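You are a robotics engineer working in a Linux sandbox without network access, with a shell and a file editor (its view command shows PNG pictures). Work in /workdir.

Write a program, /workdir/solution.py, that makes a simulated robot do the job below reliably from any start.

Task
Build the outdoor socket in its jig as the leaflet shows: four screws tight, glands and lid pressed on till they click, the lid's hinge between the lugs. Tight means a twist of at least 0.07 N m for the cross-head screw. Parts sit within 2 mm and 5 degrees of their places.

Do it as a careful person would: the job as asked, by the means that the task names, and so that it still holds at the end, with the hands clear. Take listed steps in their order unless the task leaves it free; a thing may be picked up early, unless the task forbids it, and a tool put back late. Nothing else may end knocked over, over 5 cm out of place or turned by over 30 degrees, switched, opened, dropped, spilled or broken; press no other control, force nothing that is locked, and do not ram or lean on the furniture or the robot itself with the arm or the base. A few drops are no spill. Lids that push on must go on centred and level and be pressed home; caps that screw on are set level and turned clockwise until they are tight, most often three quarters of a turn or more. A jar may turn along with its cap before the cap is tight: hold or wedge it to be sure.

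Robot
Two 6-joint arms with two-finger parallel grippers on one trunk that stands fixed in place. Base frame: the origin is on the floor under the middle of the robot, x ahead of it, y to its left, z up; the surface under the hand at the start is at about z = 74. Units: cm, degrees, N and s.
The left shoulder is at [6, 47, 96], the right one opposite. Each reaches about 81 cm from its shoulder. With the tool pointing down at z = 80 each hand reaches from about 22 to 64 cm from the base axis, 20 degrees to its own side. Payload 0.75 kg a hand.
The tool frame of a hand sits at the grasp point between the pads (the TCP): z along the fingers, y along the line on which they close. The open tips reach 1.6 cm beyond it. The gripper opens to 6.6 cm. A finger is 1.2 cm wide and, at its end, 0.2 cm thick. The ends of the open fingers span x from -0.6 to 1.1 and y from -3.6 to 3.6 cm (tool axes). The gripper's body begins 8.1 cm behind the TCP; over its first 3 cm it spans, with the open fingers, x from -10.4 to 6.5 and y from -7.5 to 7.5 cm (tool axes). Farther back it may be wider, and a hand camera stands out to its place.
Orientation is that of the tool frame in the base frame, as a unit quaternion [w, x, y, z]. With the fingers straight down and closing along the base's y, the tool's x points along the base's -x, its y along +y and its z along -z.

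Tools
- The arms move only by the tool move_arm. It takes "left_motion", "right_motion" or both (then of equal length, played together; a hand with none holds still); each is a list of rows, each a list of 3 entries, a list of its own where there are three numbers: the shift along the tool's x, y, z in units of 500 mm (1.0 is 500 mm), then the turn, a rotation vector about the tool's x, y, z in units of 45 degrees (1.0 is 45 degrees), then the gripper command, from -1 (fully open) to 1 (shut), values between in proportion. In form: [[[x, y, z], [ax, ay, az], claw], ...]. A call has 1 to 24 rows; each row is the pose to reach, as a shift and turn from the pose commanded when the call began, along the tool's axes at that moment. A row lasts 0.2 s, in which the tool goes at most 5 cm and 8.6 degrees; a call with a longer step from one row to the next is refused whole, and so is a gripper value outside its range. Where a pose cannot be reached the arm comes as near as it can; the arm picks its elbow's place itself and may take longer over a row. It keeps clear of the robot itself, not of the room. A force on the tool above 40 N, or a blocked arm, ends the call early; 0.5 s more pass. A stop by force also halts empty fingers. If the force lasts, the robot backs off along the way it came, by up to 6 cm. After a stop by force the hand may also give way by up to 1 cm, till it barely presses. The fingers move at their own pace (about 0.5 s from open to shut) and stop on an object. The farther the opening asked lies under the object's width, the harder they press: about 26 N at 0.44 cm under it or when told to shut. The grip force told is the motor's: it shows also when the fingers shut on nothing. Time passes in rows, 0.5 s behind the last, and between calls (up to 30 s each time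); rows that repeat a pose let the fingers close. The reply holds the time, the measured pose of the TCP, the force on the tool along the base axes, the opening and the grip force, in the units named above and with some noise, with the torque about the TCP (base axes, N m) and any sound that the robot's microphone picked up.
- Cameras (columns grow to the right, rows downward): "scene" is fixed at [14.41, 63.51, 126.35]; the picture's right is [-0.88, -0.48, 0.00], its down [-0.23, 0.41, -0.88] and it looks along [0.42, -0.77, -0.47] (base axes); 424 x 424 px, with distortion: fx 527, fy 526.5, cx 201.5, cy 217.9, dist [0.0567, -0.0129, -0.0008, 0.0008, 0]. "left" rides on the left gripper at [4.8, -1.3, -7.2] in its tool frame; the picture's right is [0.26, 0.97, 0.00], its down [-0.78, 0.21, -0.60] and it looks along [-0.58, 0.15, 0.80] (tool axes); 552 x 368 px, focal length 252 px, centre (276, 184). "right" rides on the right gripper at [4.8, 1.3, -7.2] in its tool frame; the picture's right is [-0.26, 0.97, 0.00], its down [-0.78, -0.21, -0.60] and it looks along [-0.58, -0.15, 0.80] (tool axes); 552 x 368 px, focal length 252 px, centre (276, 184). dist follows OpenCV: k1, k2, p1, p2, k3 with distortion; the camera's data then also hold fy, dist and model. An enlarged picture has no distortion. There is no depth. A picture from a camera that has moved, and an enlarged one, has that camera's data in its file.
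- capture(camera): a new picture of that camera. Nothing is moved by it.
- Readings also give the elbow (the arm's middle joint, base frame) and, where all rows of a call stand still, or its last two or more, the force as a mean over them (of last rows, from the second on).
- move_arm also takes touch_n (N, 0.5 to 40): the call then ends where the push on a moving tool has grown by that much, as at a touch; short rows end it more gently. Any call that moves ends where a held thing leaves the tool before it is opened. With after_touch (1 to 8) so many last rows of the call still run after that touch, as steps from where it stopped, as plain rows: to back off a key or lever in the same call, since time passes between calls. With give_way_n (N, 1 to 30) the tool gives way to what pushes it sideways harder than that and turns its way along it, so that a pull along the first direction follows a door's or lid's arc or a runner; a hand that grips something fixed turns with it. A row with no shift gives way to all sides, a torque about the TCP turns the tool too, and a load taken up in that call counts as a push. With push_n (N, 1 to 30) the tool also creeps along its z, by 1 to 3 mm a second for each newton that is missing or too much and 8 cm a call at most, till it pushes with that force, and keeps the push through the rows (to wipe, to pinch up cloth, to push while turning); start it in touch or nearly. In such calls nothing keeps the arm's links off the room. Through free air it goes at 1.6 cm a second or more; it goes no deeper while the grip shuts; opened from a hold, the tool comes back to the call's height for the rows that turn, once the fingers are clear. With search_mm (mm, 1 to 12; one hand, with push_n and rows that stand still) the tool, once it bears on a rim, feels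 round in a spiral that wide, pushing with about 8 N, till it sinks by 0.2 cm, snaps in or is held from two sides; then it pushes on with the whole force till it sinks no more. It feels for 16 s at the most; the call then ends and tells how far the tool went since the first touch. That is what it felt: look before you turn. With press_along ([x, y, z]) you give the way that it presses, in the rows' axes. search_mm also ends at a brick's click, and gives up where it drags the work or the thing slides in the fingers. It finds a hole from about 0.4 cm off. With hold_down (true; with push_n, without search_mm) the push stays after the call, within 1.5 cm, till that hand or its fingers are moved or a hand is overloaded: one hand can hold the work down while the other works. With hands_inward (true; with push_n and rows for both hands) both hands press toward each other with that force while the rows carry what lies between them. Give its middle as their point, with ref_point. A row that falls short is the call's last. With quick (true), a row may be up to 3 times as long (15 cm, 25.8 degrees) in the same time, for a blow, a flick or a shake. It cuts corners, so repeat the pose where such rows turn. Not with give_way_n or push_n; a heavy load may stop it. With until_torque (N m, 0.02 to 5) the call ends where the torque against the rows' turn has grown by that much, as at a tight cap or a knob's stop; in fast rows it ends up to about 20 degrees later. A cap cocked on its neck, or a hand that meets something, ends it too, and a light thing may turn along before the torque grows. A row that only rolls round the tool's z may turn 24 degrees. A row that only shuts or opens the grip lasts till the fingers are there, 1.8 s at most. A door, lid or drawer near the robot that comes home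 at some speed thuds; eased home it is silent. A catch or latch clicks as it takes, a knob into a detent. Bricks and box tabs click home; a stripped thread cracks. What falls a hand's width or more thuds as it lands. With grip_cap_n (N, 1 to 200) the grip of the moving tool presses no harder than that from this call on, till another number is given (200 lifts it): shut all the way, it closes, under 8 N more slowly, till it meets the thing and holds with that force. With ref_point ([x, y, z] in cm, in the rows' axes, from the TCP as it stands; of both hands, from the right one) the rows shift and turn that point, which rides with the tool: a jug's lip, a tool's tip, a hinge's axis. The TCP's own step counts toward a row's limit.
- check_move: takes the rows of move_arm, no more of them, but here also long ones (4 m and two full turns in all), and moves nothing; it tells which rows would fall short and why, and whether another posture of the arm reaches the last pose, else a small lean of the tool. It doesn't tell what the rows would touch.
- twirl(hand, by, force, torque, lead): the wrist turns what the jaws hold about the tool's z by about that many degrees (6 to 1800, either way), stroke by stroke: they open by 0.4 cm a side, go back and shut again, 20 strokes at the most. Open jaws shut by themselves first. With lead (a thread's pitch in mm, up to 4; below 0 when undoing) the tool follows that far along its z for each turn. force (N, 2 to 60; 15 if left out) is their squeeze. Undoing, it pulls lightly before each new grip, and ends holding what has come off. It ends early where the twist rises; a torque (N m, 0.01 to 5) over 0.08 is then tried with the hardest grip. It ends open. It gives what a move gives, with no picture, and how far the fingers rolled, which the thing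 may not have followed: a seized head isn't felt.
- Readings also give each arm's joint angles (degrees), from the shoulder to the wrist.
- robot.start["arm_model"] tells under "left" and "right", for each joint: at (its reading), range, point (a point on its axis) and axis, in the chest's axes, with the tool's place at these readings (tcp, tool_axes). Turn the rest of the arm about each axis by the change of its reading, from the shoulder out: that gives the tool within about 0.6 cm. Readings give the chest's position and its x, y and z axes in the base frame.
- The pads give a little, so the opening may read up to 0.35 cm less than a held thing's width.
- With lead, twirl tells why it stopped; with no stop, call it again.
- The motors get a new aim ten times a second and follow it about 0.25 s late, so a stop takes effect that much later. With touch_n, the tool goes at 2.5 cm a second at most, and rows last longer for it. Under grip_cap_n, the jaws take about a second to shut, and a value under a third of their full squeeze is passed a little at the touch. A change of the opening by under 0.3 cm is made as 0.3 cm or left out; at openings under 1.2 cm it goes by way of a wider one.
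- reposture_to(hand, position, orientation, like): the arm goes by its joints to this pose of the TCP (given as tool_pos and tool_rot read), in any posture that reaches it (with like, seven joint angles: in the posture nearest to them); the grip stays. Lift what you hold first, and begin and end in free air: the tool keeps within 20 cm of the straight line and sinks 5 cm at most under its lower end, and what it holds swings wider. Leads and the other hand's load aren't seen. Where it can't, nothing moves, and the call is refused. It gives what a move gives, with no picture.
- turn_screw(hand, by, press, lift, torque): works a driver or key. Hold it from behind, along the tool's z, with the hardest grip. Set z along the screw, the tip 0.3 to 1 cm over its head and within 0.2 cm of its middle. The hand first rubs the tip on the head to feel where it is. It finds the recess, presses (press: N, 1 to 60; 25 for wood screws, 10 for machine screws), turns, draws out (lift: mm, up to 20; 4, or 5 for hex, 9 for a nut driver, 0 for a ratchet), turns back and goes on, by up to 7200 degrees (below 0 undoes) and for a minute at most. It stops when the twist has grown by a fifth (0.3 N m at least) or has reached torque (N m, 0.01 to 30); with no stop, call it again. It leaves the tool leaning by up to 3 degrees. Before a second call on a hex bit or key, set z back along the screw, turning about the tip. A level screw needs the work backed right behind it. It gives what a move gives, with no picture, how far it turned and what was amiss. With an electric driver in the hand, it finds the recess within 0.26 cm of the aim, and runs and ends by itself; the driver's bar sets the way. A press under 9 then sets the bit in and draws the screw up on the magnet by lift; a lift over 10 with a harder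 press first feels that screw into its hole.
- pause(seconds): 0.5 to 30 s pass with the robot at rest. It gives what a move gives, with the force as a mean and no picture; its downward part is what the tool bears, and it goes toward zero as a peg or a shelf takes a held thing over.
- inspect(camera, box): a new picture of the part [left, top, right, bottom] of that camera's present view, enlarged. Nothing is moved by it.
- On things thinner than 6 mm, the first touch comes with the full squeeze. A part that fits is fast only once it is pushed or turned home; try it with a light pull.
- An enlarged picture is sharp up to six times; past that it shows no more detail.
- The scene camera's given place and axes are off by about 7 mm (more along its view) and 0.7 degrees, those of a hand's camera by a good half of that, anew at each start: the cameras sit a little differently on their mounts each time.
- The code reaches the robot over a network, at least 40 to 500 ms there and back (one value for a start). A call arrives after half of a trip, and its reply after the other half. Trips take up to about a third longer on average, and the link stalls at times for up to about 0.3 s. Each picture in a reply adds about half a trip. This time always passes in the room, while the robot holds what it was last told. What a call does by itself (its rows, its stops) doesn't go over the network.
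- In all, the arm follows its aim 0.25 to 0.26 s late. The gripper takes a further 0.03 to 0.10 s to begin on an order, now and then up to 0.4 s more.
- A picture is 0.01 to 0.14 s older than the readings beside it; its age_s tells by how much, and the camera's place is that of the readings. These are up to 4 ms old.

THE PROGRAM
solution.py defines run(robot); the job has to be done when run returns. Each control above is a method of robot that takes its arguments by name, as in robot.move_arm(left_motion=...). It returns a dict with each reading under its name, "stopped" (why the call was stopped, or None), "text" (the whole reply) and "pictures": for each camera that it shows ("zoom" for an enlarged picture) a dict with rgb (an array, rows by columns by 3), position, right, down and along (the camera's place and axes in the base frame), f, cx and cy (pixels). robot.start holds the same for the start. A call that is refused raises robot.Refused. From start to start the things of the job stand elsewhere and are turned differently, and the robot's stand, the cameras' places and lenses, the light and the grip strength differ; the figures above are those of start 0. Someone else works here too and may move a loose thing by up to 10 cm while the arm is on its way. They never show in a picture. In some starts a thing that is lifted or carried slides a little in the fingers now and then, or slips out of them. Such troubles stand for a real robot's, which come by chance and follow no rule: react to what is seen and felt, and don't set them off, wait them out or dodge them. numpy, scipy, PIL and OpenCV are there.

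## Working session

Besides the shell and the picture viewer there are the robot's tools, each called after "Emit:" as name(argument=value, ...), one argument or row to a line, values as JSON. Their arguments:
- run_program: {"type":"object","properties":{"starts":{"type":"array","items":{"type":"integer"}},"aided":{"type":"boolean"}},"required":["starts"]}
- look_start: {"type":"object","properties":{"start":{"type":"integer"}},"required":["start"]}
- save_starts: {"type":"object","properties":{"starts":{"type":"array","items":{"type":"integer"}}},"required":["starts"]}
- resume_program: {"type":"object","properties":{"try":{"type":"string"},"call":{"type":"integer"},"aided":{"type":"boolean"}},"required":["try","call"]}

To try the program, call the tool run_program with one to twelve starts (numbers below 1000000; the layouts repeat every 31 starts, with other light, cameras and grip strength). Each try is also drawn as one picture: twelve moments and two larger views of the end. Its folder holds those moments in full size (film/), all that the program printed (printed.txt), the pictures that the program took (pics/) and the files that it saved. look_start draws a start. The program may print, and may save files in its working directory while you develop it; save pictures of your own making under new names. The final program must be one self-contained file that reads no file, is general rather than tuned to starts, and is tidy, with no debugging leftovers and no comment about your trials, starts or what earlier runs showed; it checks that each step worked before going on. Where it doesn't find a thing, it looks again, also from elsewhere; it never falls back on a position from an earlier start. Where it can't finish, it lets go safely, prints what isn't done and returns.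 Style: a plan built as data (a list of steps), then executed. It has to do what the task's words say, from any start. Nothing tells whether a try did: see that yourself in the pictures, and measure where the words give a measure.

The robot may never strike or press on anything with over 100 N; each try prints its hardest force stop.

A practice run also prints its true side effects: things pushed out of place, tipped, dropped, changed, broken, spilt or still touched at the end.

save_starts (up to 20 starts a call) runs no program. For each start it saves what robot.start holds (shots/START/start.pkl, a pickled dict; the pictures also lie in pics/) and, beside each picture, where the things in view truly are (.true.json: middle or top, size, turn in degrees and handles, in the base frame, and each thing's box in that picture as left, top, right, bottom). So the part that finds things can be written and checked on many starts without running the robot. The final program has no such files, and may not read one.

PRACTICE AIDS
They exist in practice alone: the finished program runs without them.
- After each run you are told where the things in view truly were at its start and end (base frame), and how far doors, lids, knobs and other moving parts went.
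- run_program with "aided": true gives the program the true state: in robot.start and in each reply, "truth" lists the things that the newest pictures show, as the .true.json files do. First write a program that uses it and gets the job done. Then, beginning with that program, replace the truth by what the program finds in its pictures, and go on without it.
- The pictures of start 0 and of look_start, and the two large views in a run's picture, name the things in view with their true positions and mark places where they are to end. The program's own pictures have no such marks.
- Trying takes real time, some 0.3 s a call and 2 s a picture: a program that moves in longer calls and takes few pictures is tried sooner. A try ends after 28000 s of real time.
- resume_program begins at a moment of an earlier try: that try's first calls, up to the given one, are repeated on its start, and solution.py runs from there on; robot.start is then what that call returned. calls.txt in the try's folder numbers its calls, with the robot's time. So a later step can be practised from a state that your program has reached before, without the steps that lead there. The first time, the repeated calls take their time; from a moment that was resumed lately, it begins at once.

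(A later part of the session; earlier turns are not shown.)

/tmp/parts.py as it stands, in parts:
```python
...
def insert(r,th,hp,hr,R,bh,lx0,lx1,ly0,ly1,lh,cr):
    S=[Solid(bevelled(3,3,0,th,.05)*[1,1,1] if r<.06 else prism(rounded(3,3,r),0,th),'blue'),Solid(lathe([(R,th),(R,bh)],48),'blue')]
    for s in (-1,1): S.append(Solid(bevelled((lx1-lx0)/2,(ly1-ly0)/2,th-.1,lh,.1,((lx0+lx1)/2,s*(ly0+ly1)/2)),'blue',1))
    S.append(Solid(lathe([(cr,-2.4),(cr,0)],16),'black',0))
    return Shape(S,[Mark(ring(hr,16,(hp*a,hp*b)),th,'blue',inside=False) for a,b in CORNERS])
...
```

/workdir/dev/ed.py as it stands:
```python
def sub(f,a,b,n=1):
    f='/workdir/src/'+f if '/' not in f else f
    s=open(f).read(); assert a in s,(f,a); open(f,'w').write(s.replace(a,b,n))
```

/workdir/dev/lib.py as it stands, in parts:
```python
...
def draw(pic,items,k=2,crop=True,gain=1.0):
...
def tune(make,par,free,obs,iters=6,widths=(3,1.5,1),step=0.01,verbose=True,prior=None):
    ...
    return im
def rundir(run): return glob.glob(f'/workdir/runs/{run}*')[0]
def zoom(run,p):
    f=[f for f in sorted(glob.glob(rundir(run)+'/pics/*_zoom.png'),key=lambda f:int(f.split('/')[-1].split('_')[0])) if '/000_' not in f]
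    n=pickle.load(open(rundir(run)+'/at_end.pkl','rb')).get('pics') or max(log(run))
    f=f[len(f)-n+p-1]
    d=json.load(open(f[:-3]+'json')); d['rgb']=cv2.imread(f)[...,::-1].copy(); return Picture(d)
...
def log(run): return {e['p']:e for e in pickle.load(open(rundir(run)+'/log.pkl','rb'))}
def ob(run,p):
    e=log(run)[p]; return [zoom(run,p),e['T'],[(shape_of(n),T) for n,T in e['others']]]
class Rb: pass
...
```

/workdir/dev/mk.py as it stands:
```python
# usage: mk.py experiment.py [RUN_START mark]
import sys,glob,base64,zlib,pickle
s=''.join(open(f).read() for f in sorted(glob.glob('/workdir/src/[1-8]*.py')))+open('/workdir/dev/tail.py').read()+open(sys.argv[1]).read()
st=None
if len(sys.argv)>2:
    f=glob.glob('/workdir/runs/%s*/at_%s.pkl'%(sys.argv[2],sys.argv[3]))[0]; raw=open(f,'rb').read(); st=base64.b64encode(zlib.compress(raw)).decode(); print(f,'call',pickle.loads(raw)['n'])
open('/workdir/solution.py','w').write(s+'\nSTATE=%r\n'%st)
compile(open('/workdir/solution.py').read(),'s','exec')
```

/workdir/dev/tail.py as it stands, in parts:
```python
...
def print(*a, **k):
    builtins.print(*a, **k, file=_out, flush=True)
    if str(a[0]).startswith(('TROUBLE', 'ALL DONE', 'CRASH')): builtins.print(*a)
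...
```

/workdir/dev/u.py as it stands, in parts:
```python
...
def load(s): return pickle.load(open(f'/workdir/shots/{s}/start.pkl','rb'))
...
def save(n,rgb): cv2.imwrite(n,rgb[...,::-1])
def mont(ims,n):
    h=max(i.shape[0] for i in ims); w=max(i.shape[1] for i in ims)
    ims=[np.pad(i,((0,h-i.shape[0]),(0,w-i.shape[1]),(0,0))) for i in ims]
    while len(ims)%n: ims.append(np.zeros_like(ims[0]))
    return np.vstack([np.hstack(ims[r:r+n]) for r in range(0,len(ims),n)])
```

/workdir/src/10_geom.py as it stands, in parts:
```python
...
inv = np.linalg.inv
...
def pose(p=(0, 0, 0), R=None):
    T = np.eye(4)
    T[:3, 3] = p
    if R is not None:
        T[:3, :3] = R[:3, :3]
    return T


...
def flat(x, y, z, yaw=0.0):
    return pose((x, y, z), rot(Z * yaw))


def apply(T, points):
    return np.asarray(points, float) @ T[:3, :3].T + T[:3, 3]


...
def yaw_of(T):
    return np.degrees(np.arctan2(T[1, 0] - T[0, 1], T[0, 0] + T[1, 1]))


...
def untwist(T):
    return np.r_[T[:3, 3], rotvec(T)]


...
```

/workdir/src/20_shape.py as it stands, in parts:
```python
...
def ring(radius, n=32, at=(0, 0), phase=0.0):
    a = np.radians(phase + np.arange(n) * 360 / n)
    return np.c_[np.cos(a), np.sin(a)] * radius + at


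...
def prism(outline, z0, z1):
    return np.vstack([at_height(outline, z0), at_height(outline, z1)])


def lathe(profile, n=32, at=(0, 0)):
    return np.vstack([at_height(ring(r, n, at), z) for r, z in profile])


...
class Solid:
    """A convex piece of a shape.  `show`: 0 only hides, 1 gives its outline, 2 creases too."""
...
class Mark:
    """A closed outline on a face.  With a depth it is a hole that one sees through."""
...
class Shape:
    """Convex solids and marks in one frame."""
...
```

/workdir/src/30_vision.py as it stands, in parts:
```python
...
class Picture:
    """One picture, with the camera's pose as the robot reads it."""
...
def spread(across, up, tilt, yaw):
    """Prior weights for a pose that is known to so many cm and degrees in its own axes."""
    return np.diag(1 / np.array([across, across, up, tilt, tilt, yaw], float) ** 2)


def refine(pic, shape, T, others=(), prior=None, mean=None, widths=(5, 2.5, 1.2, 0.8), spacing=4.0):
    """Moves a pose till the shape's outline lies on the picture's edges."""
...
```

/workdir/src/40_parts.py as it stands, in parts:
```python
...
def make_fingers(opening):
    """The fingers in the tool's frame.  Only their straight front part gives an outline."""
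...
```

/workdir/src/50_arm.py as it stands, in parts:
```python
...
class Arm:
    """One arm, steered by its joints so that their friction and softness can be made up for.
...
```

View /tmp/a.png

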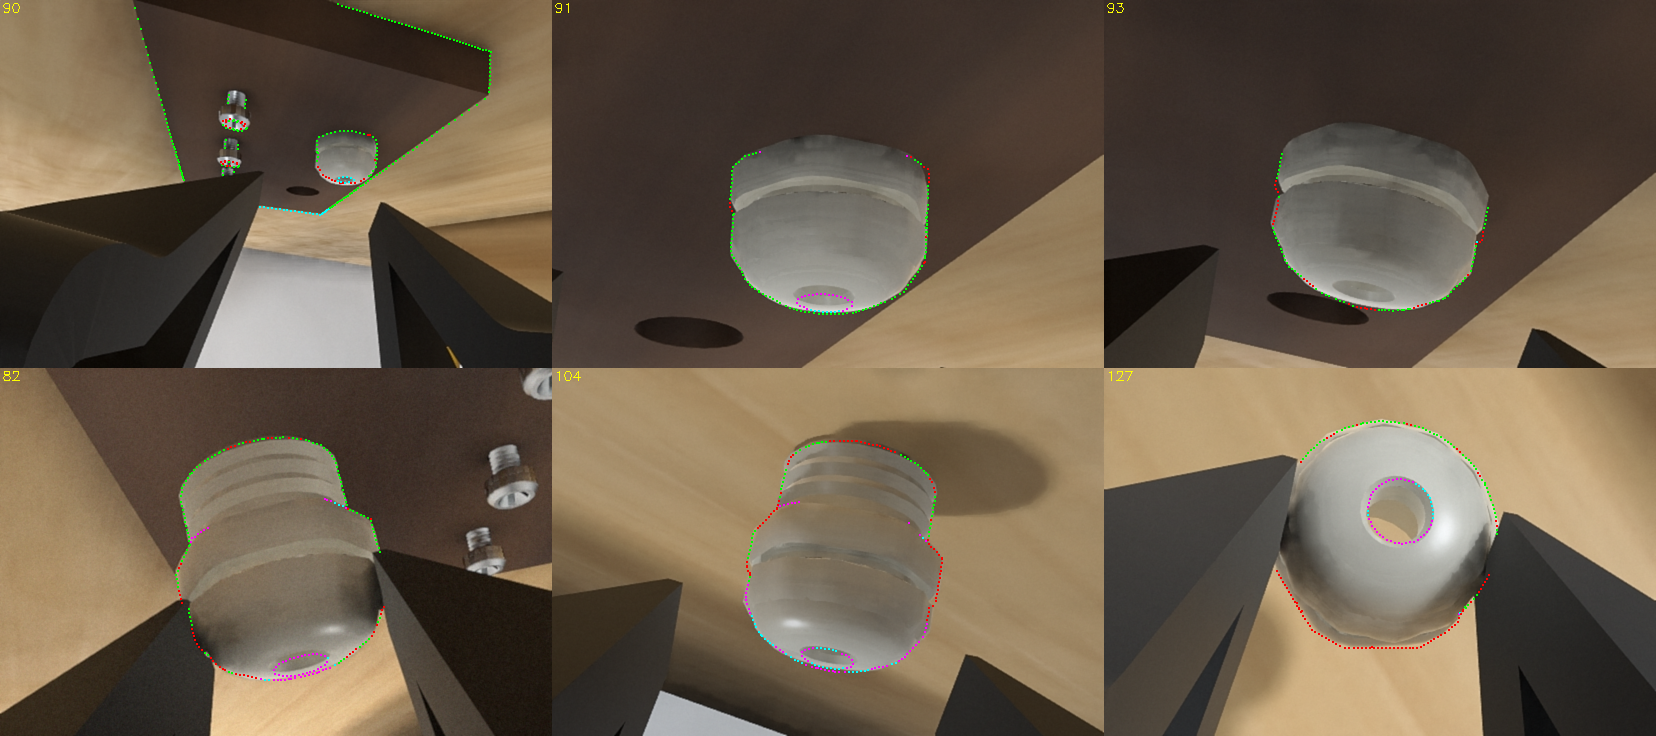

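```bash
cd /workdir; export OMP_NUM_THREADS=1 OPENBLAS_NUM_THREADS=1; ls shots | tr '\n' ' '; cat > dev/t_cal.py <<'E'
import sys; sys.path.insert(0,'/workdir/dev')
from lib import *
out=[];ims=[]
for s in sorted(map(int,os.listdir('shots'))):
    rb=Rb(); rb.start=load(s)
    for side in ('left','right'):
        arm=Arm(rb,side); pic=Picture(rb.start['pictures'][side]); cam=inv(arm.reading)@pic.T
        fit=refine(pic,make_fingers(6.6),inv(cam),prior=spread(0.6,1.0,0.8,1.0),widths=(12,8,4,2,1,0.8),spacing=2)
        d=untwist(inv(cam)@inv(fit.T)); out.append(np.r_[d,fit.score]); 
        if fit.score<0.85 or abs(d[2])>1.2: print(s,side,d.round(2),round(fit.score,2),round(pic.f),arm.width); ims.append(draw(pic,[(make_fingers(6.6),fit.T)],1,False))
out=np.array(out); print(out.mean(0),out.std(0),np.median(np.abs(out),0)*1.48)
save('/tmp/a.png',mont(ims[:12],3))
E
python3 dev/t_cal.py
```

```text
0 1 10 11 12 13 14 15 16 17 18 19 2 20 21 22 23 24 25 26 27 28 29 3 30 4 5 6 7 8 9 0 right [-0.07  0.28  0.56 -0.16 -0.05  0.07] 0.78 252 6.61
1 right [-0.02  0.06 -1.84 -0.22 -0.21  0.04] 0.94 252 6.61
2 right [ 0.01  0.    0.4  -0.14  0.3  -0.13] 0.82 252 6.59
3 left [ 0.19 -0.11 -1.39  0.13  0.46  0.25] 0.92 252 6.6
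4 left [-0.17  0.29  0.38  0.01  0.15 -0.09] 0.79 252 6.59
9 right [ 0.06  0.22 -1.32 -0.36 -0.05 -0.07] 0.81 252 6.6
11 right [ 1.2   0.22 -0.06  1.96 -4.72  5.3 ] 0.69 252 6.6
12 left [-0.02 -0.54  0.08 -0.21  0.46 -0.12] 0.83 252 6.59
13 left [-0.13  0.34  0.3   0.16  1.68 -0.55] 0.67 252 6.6
16 right [ 0.27  0.02 -0.63  0.29 -0.19  0.14] 0.78 252 6.61
18 left [-0.21 -0.26  0.02 -0.42 -0.27 -0.08] 0.83 252 6.6
19 right [-0.47 -0.08  0.39 -0.27  0.25  0.02] 0.8 252 6.6
21 left [0.2  0.22 0.18 0.19 0.65 0.1 ] 0.83 252 6.59
24 left [-0.11 -0.31  0.58 -0.53 -0.07  0.17] 0.81 252 6.6
25 left [ 0.16 -0.15  0.15  0.05 -0.04  0.13] 0.78 252 6.59
26 left [-0.44  0.64 -0.17  1.67  2.71 -3.02] 0.61 252 6.59
26 right [ 0.7   1.08 -2.04  1.94 -2.42  3.94] 0.62 252 6.59
27 left [-0.08  0.01  0.11  0.26  0.2   0.51] 0.85 252 6.6
27 right [-0.3  -0.15  0.24  0.18 -0.17 -0.2 ] 0.82 252 6.6
29 right [ 0.04 -0.03  0.05  0.4  -0.68  0.52] 0.79 252 6.6
30 right [-0.17 -0.13  0.42 -0.06 -0.25  0.06] 0.83 252 6.6
[ 0.046  0.007 -0.114  0.053 -0.017  0.131  0.875] [0.319 0.304 0.545 0.455 0.826 0.944 0.083] [0.251 0.282 0.407 0.201 0.308 0.211 1.327]
```

View /tmp/a.png

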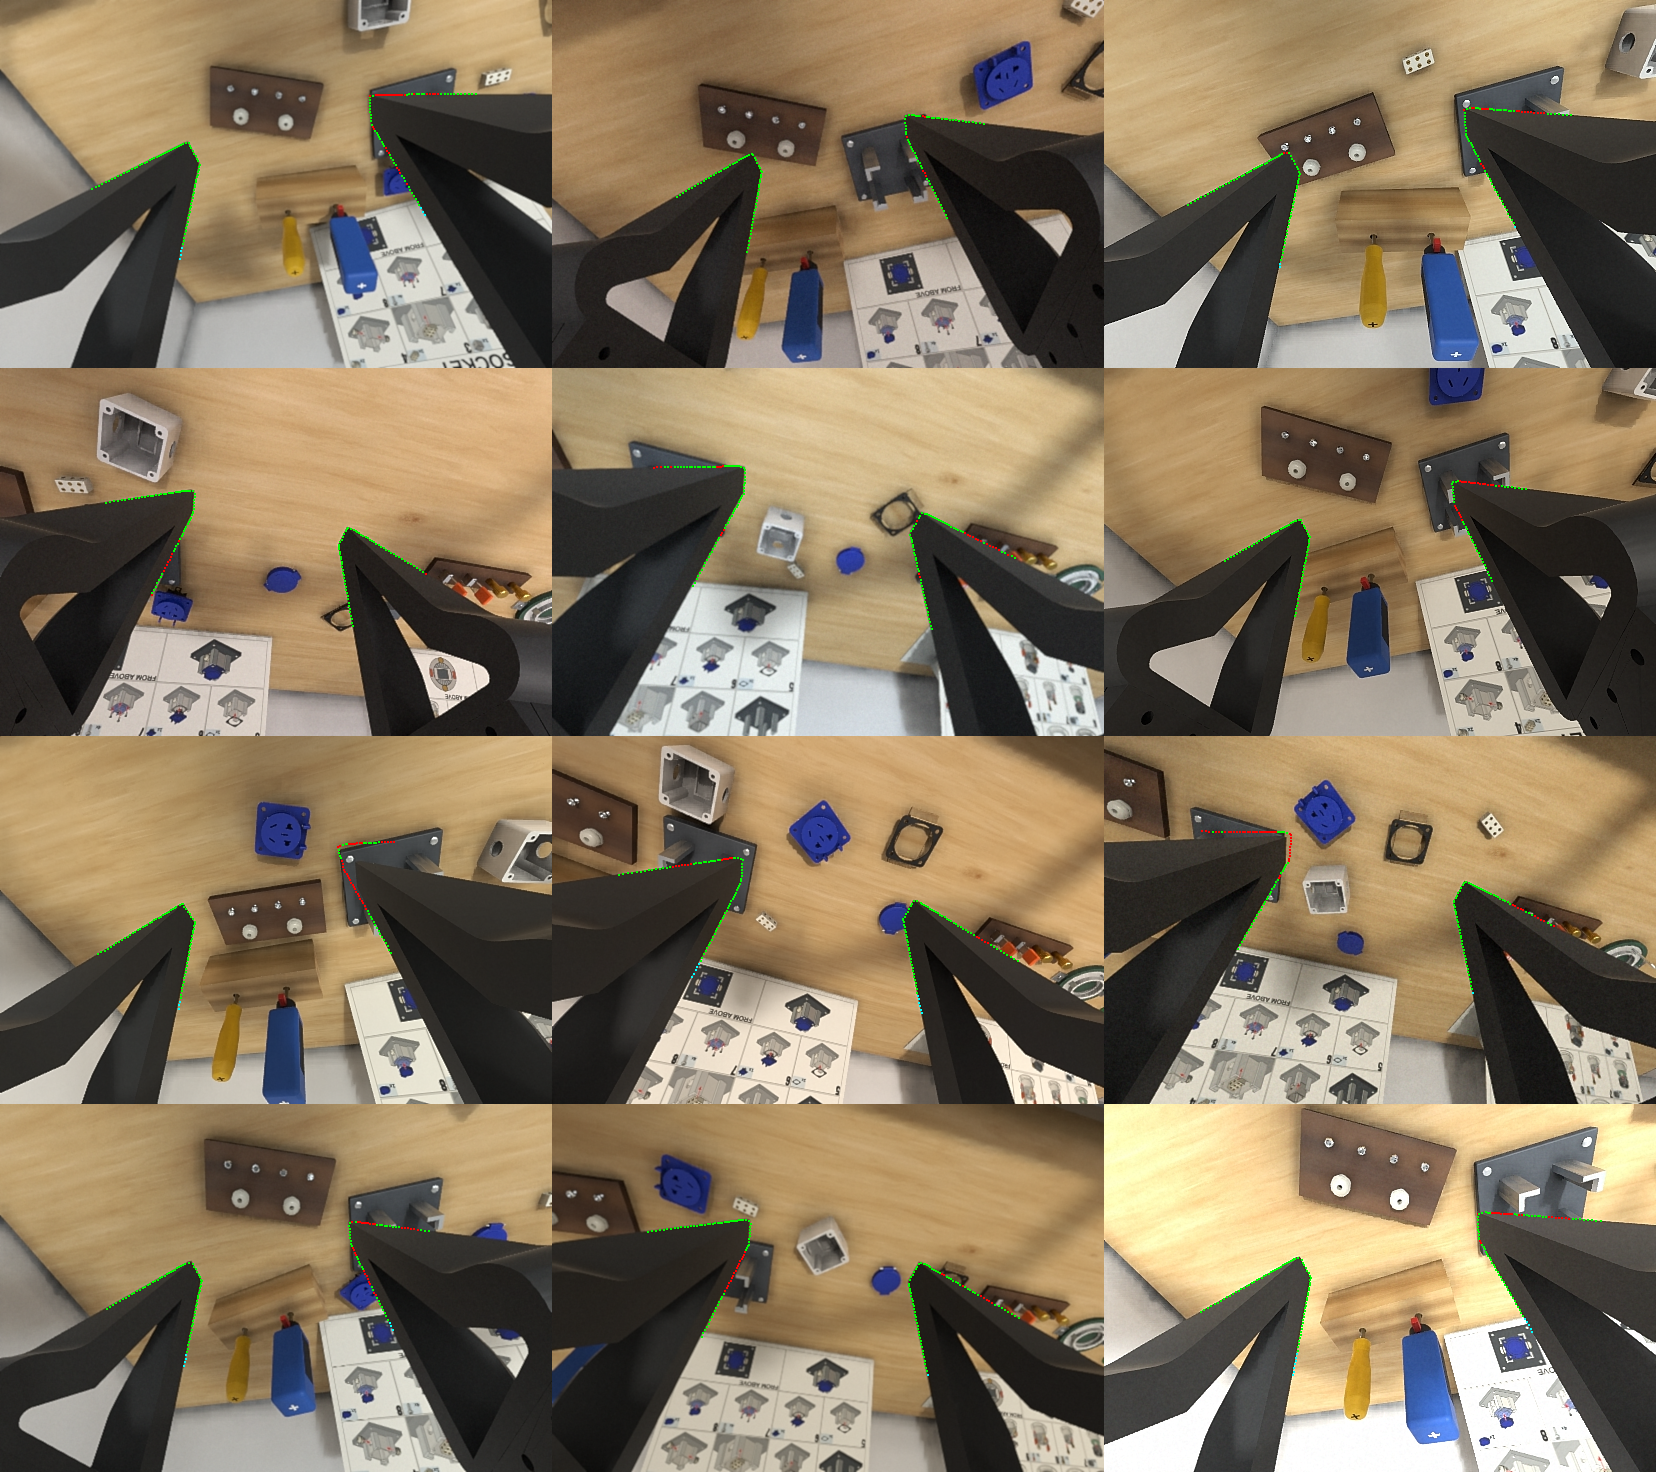

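```bash
cd /workdir; export OMP_NUM_THREADS=1 OPENBLAS_NUM_THREADS=1; cat > /tmp/g.py <<'E'
import sys; sys.path.insert(0,'/workdir/dev')
from lib import *
def mk(r=1.14,z1=.85,r2=.95,z2=1.145,r3=.6,z3=1.345,R=1.2,h=.44,rt=.97,zt=.9,top=1.4,rh=.32):
    flange = np.vstack([ring(R, 6, phase=a) for a in (-9, 9)])
    return Shape([Solid(lathe([(r, h), (r, z1), (r2, z2), (r3, z3), (0.41, top)]), 'white', 1),
                  Solid(prism(flange, 0, h), 'white', 1), Solid(lathe([(rt, -zt), (rt, 0)], 24), 'white', 1)],
                 [Mark(ring(rh, 20), top, 'plain', depth=depth) for depth in (0, 2.3)])
obs=[]
for run in ('049_start1/','049_start17','049_start21'):
    L=log(run)
    for p,e in L.items():
        if 'gland' in e['name'] and p-1 in L and L[p-1]['name']=='stand' and e['score']>.8:
            W=e['cam']@e['T']; G=e['guesses'][0]; c=e['cam'][:3,3]; m=apply(W,(0,0,.7)); t=(G[2,3]+.7-c[2])/(m[2]-c[2]); m=c+(m-c)*t
            o=ob(run,p); o[1]=inv(e['cam'])@flat(m[0],m[1],G[2,3],yaw_of(W)); obs.append(o); print(run,p,(m-G[:3,3])[:2])
par=dict(r=1.14,z1=.85,r2=.95,z2=1.145,r3=.6,z3=1.345,R=1.2,h=.44,top=1.4)
par=tune(mk,par,['r','z1','r2','r3','R','h','top'],obs,9,(5,3,2),prior=spread(.3,.01,.1,10))
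sh=mk(**par)
save('/tmp/a.png',mont([draw(o[0],[(sh,o[1])]+o[2],2,True,1.3) for o in obs[:6]],3))
z=zoom('049_start21',1); print(z.f,z.centre,z.size); d=load(21)['pictures']['right']; print(d['f'],d['cx'],d['cy'])
E
python3 /tmp/g.py
```

```text
Traceback (most recent call last):
  File "/tmp/g.py", line 10, in <module>
    L=log(run)
  File "/workdir/dev/lib.py", line 65, in log
    def log(run): return {e['p']:e for e in pickle.load(open(rundir(run)+'/log.pkl','rb'))}
                                                        ~~~~^^^^^^^^^^^^^^^^^^^^^^^^^^^^^
FileNotFoundError: [Errno 2] No such file or directory: '/workdir/runs/049_start1/film/log.pkl'
```

View /tmp/a.png

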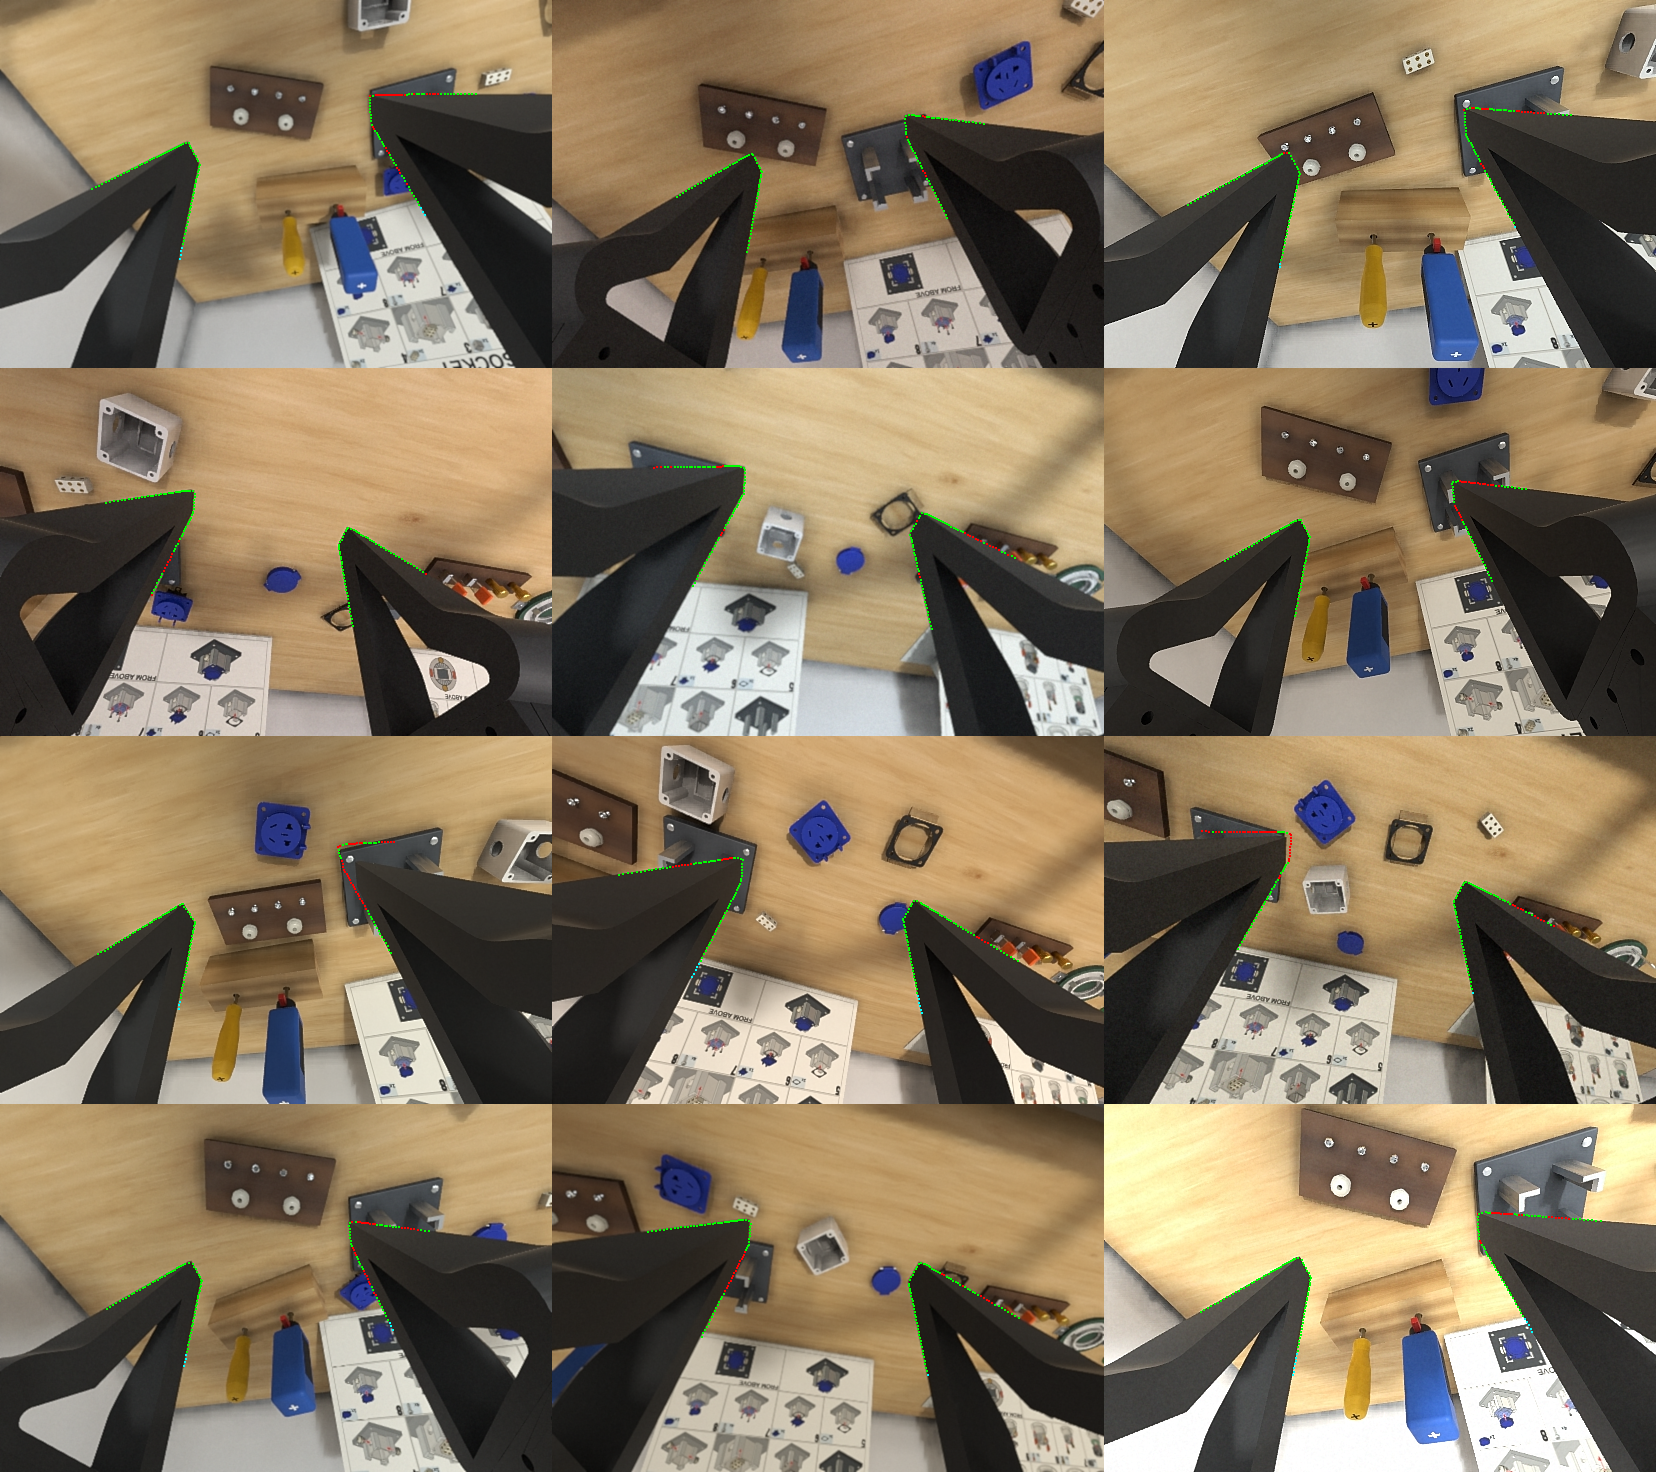

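```bash
cd /workdir; export OMP_NUM_THREADS=1 OPENBLAS_NUM_THREADS=1; python3 - <<'E'
import sys; sys.path.insert(0,'dev')
from ed import sub
sub('/workdir/dev/lib.py',"def rundir(run): return glob.glob(f'/workdir/runs/{run}*')[0]","def rundir(run): return sorted(glob.glob(f'/workdir/runs/{run}*'),key=len)[0]")
sub('/workdir/dev/mk.py',"f=glob.glob('/workdir/runs/%s*/at_%s.pkl'%(sys.argv[2],sys.argv[3]))[0]","f=sorted(glob.glob('/workdir/runs/%s*/at_%s.pkl'%(sys.argv[2],sys.argv[3])),key=len)[0]")
E
sed -i "s#049_start1/#049_start1#" /tmp/g.py; rm /tmp/a.png; python3 /tmp/g.py
```

```text
049_start1 62 [0.002 0.001]
049_start1 65 [-0.019  0.084]
049_start17 52 [ 0.003 -0.003]
049_start17 61 [ 0.105 -0.029]
049_start21 80 [-0.055  0.15 ]
049_start21 91 [ 0.136 -0.149]
049_start21 95 [ 0.15  -0.216]
049_start21 97 [0.035 0.061]
{'r': 1.15, 'z1': 0.872, 'r2': 0.993, 'z2': 1.145, 'r3': 0.745, 'z3': 1.345, 'R': 1.185, 'h': 0.366, 'top': 1.382} 
 sd [0.001 0.003 0.002 0.003 0.001 0.003 0.002] 
 scores [0.92 0.92 0.9  0.94 0.95 0.94 0.95 0.92]
252.2 [275.5 183.5] [552 368]
252.2 276.0 184.0
```

View /tmp/a.png

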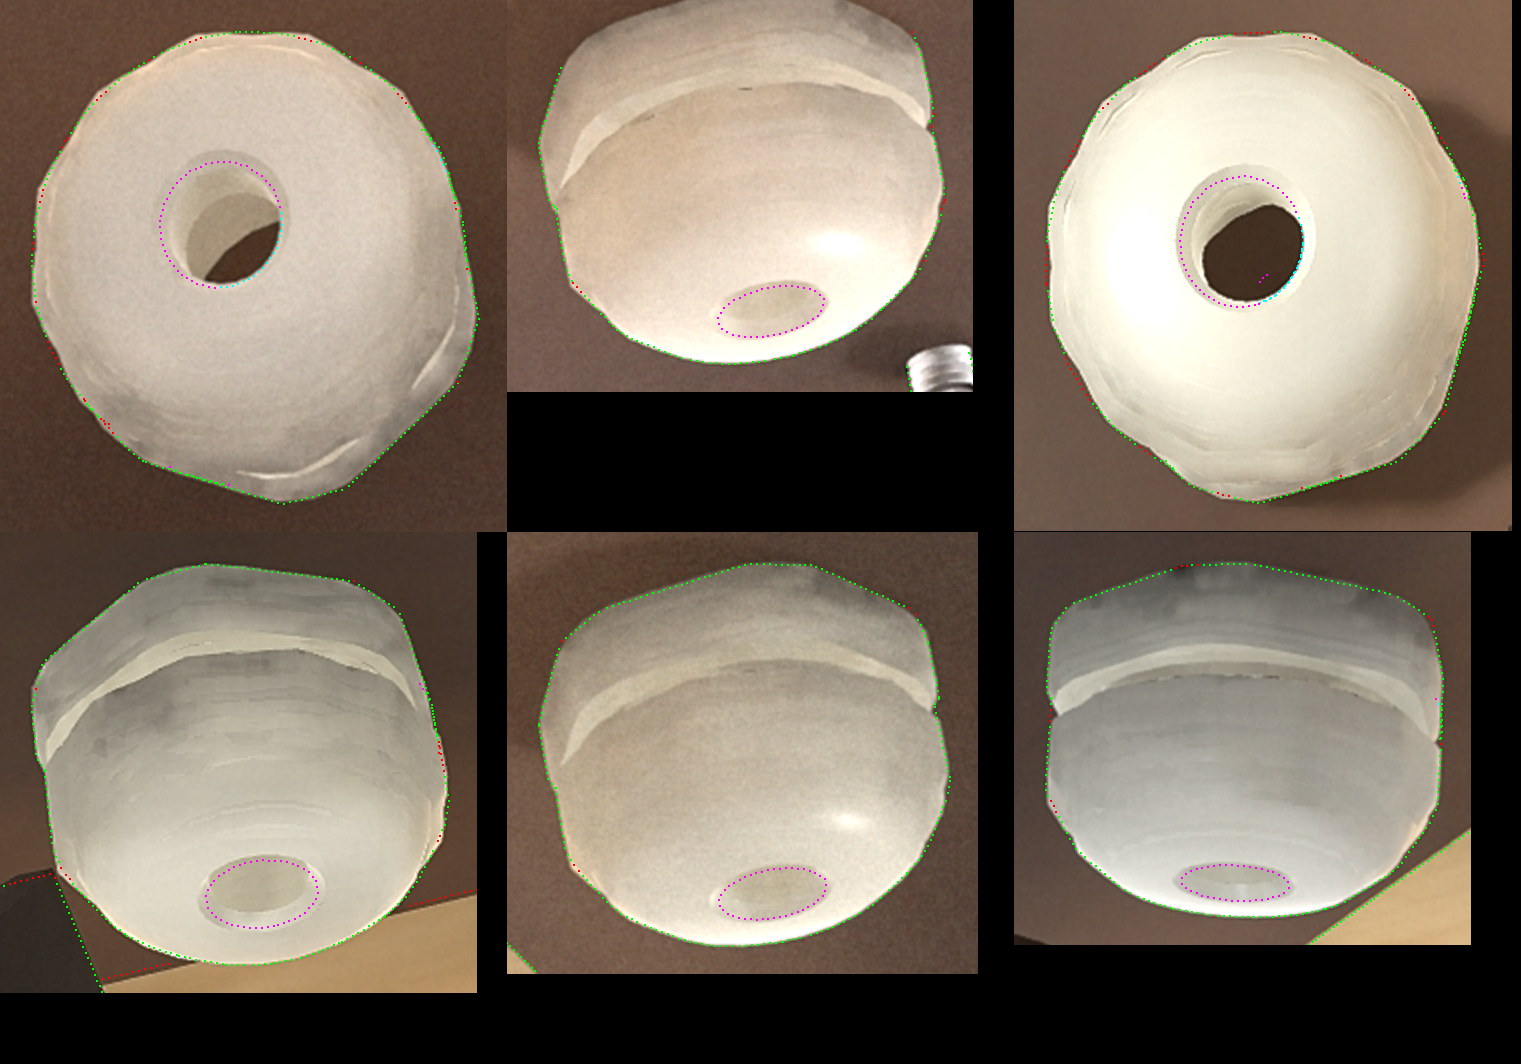

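```bash
cd /workdir; export OMP_NUM_THREADS=1 OPENBLAS_NUM_THREADS=1; cat > /tmp/g2.py <<'E'
import sys; sys.path.insert(0,'/workdir/dev')
from lib import *
def mk(r=1.15,z1=.87,r2=.99,z2=1.145,r3=.745,z3=1.345,R=1.185,h=.37,rt=.97,zt=.9,top=1.39,rh=.36,rb=.9):
    flange = np.vstack([ring(R, 6, phase=a) for a in (-9, 9)])
    return Shape([Solid(lathe([(r, h), (r, z1), (r2, z2), (r3, z3), (0.41, top)]), 'white', 1),
                  Solid(prism(flange, 0, h), 'white', 1), Solid(lathe([(rb,-zt),(rt, -zt+.1), (rt, 0)], 24), 'white', 1)],
                 [Mark(ring(rh, 20), top, 'plain')])
obs=[]
for run in ('049_start1','049_start17','049_start21'):
    L=log(run)
    for p,e in L.items():
        if 'gland' in e['name'] and e['reach']<=.3 and len(e['guesses'])==1 and e['score']>.68 and (p-1 not in L or L[p-1]['name']!='jig'):
            o=ob(run,p); o[1]=pose(o[1][:3,3]*1.028,o[1]); o[2]=o[2][:1]; obs.append(o); print(run,p,round(e['score'],2),end='; ')
par=dict(rt=.97,zt=.9,rb=.9)
par=tune(mk,par,['rt','zt','rb'],obs,9,(6,3,2),prior=spread(.3,.3,3,10))
sh=mk(**par)
save('/tmp/a.png',mont([draw(o[0],[(sh,o[1])],1,True,1.3) for o in obs[:10]],5))
E
python3 /tmp/g2.py
```

```text
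049_start1 67 0.7; 049_start17 54 0.82; 049_start17 63 0.86; 049_start17 67 0.74; 049_start17 68 0.73; 049_start17 69 0.71; 049_start17 70 0.74; 049_start21 82 0.74; 049_start21 100 0.76; {'rt': 0.954, 'zt': 0.852, 'rb': 0.968} 
 sd [0.005 0.002 0.002] 
 scores [0.81 0.85 0.88 0.7  0.69 0.68 0.7  0.83 0.79]
```

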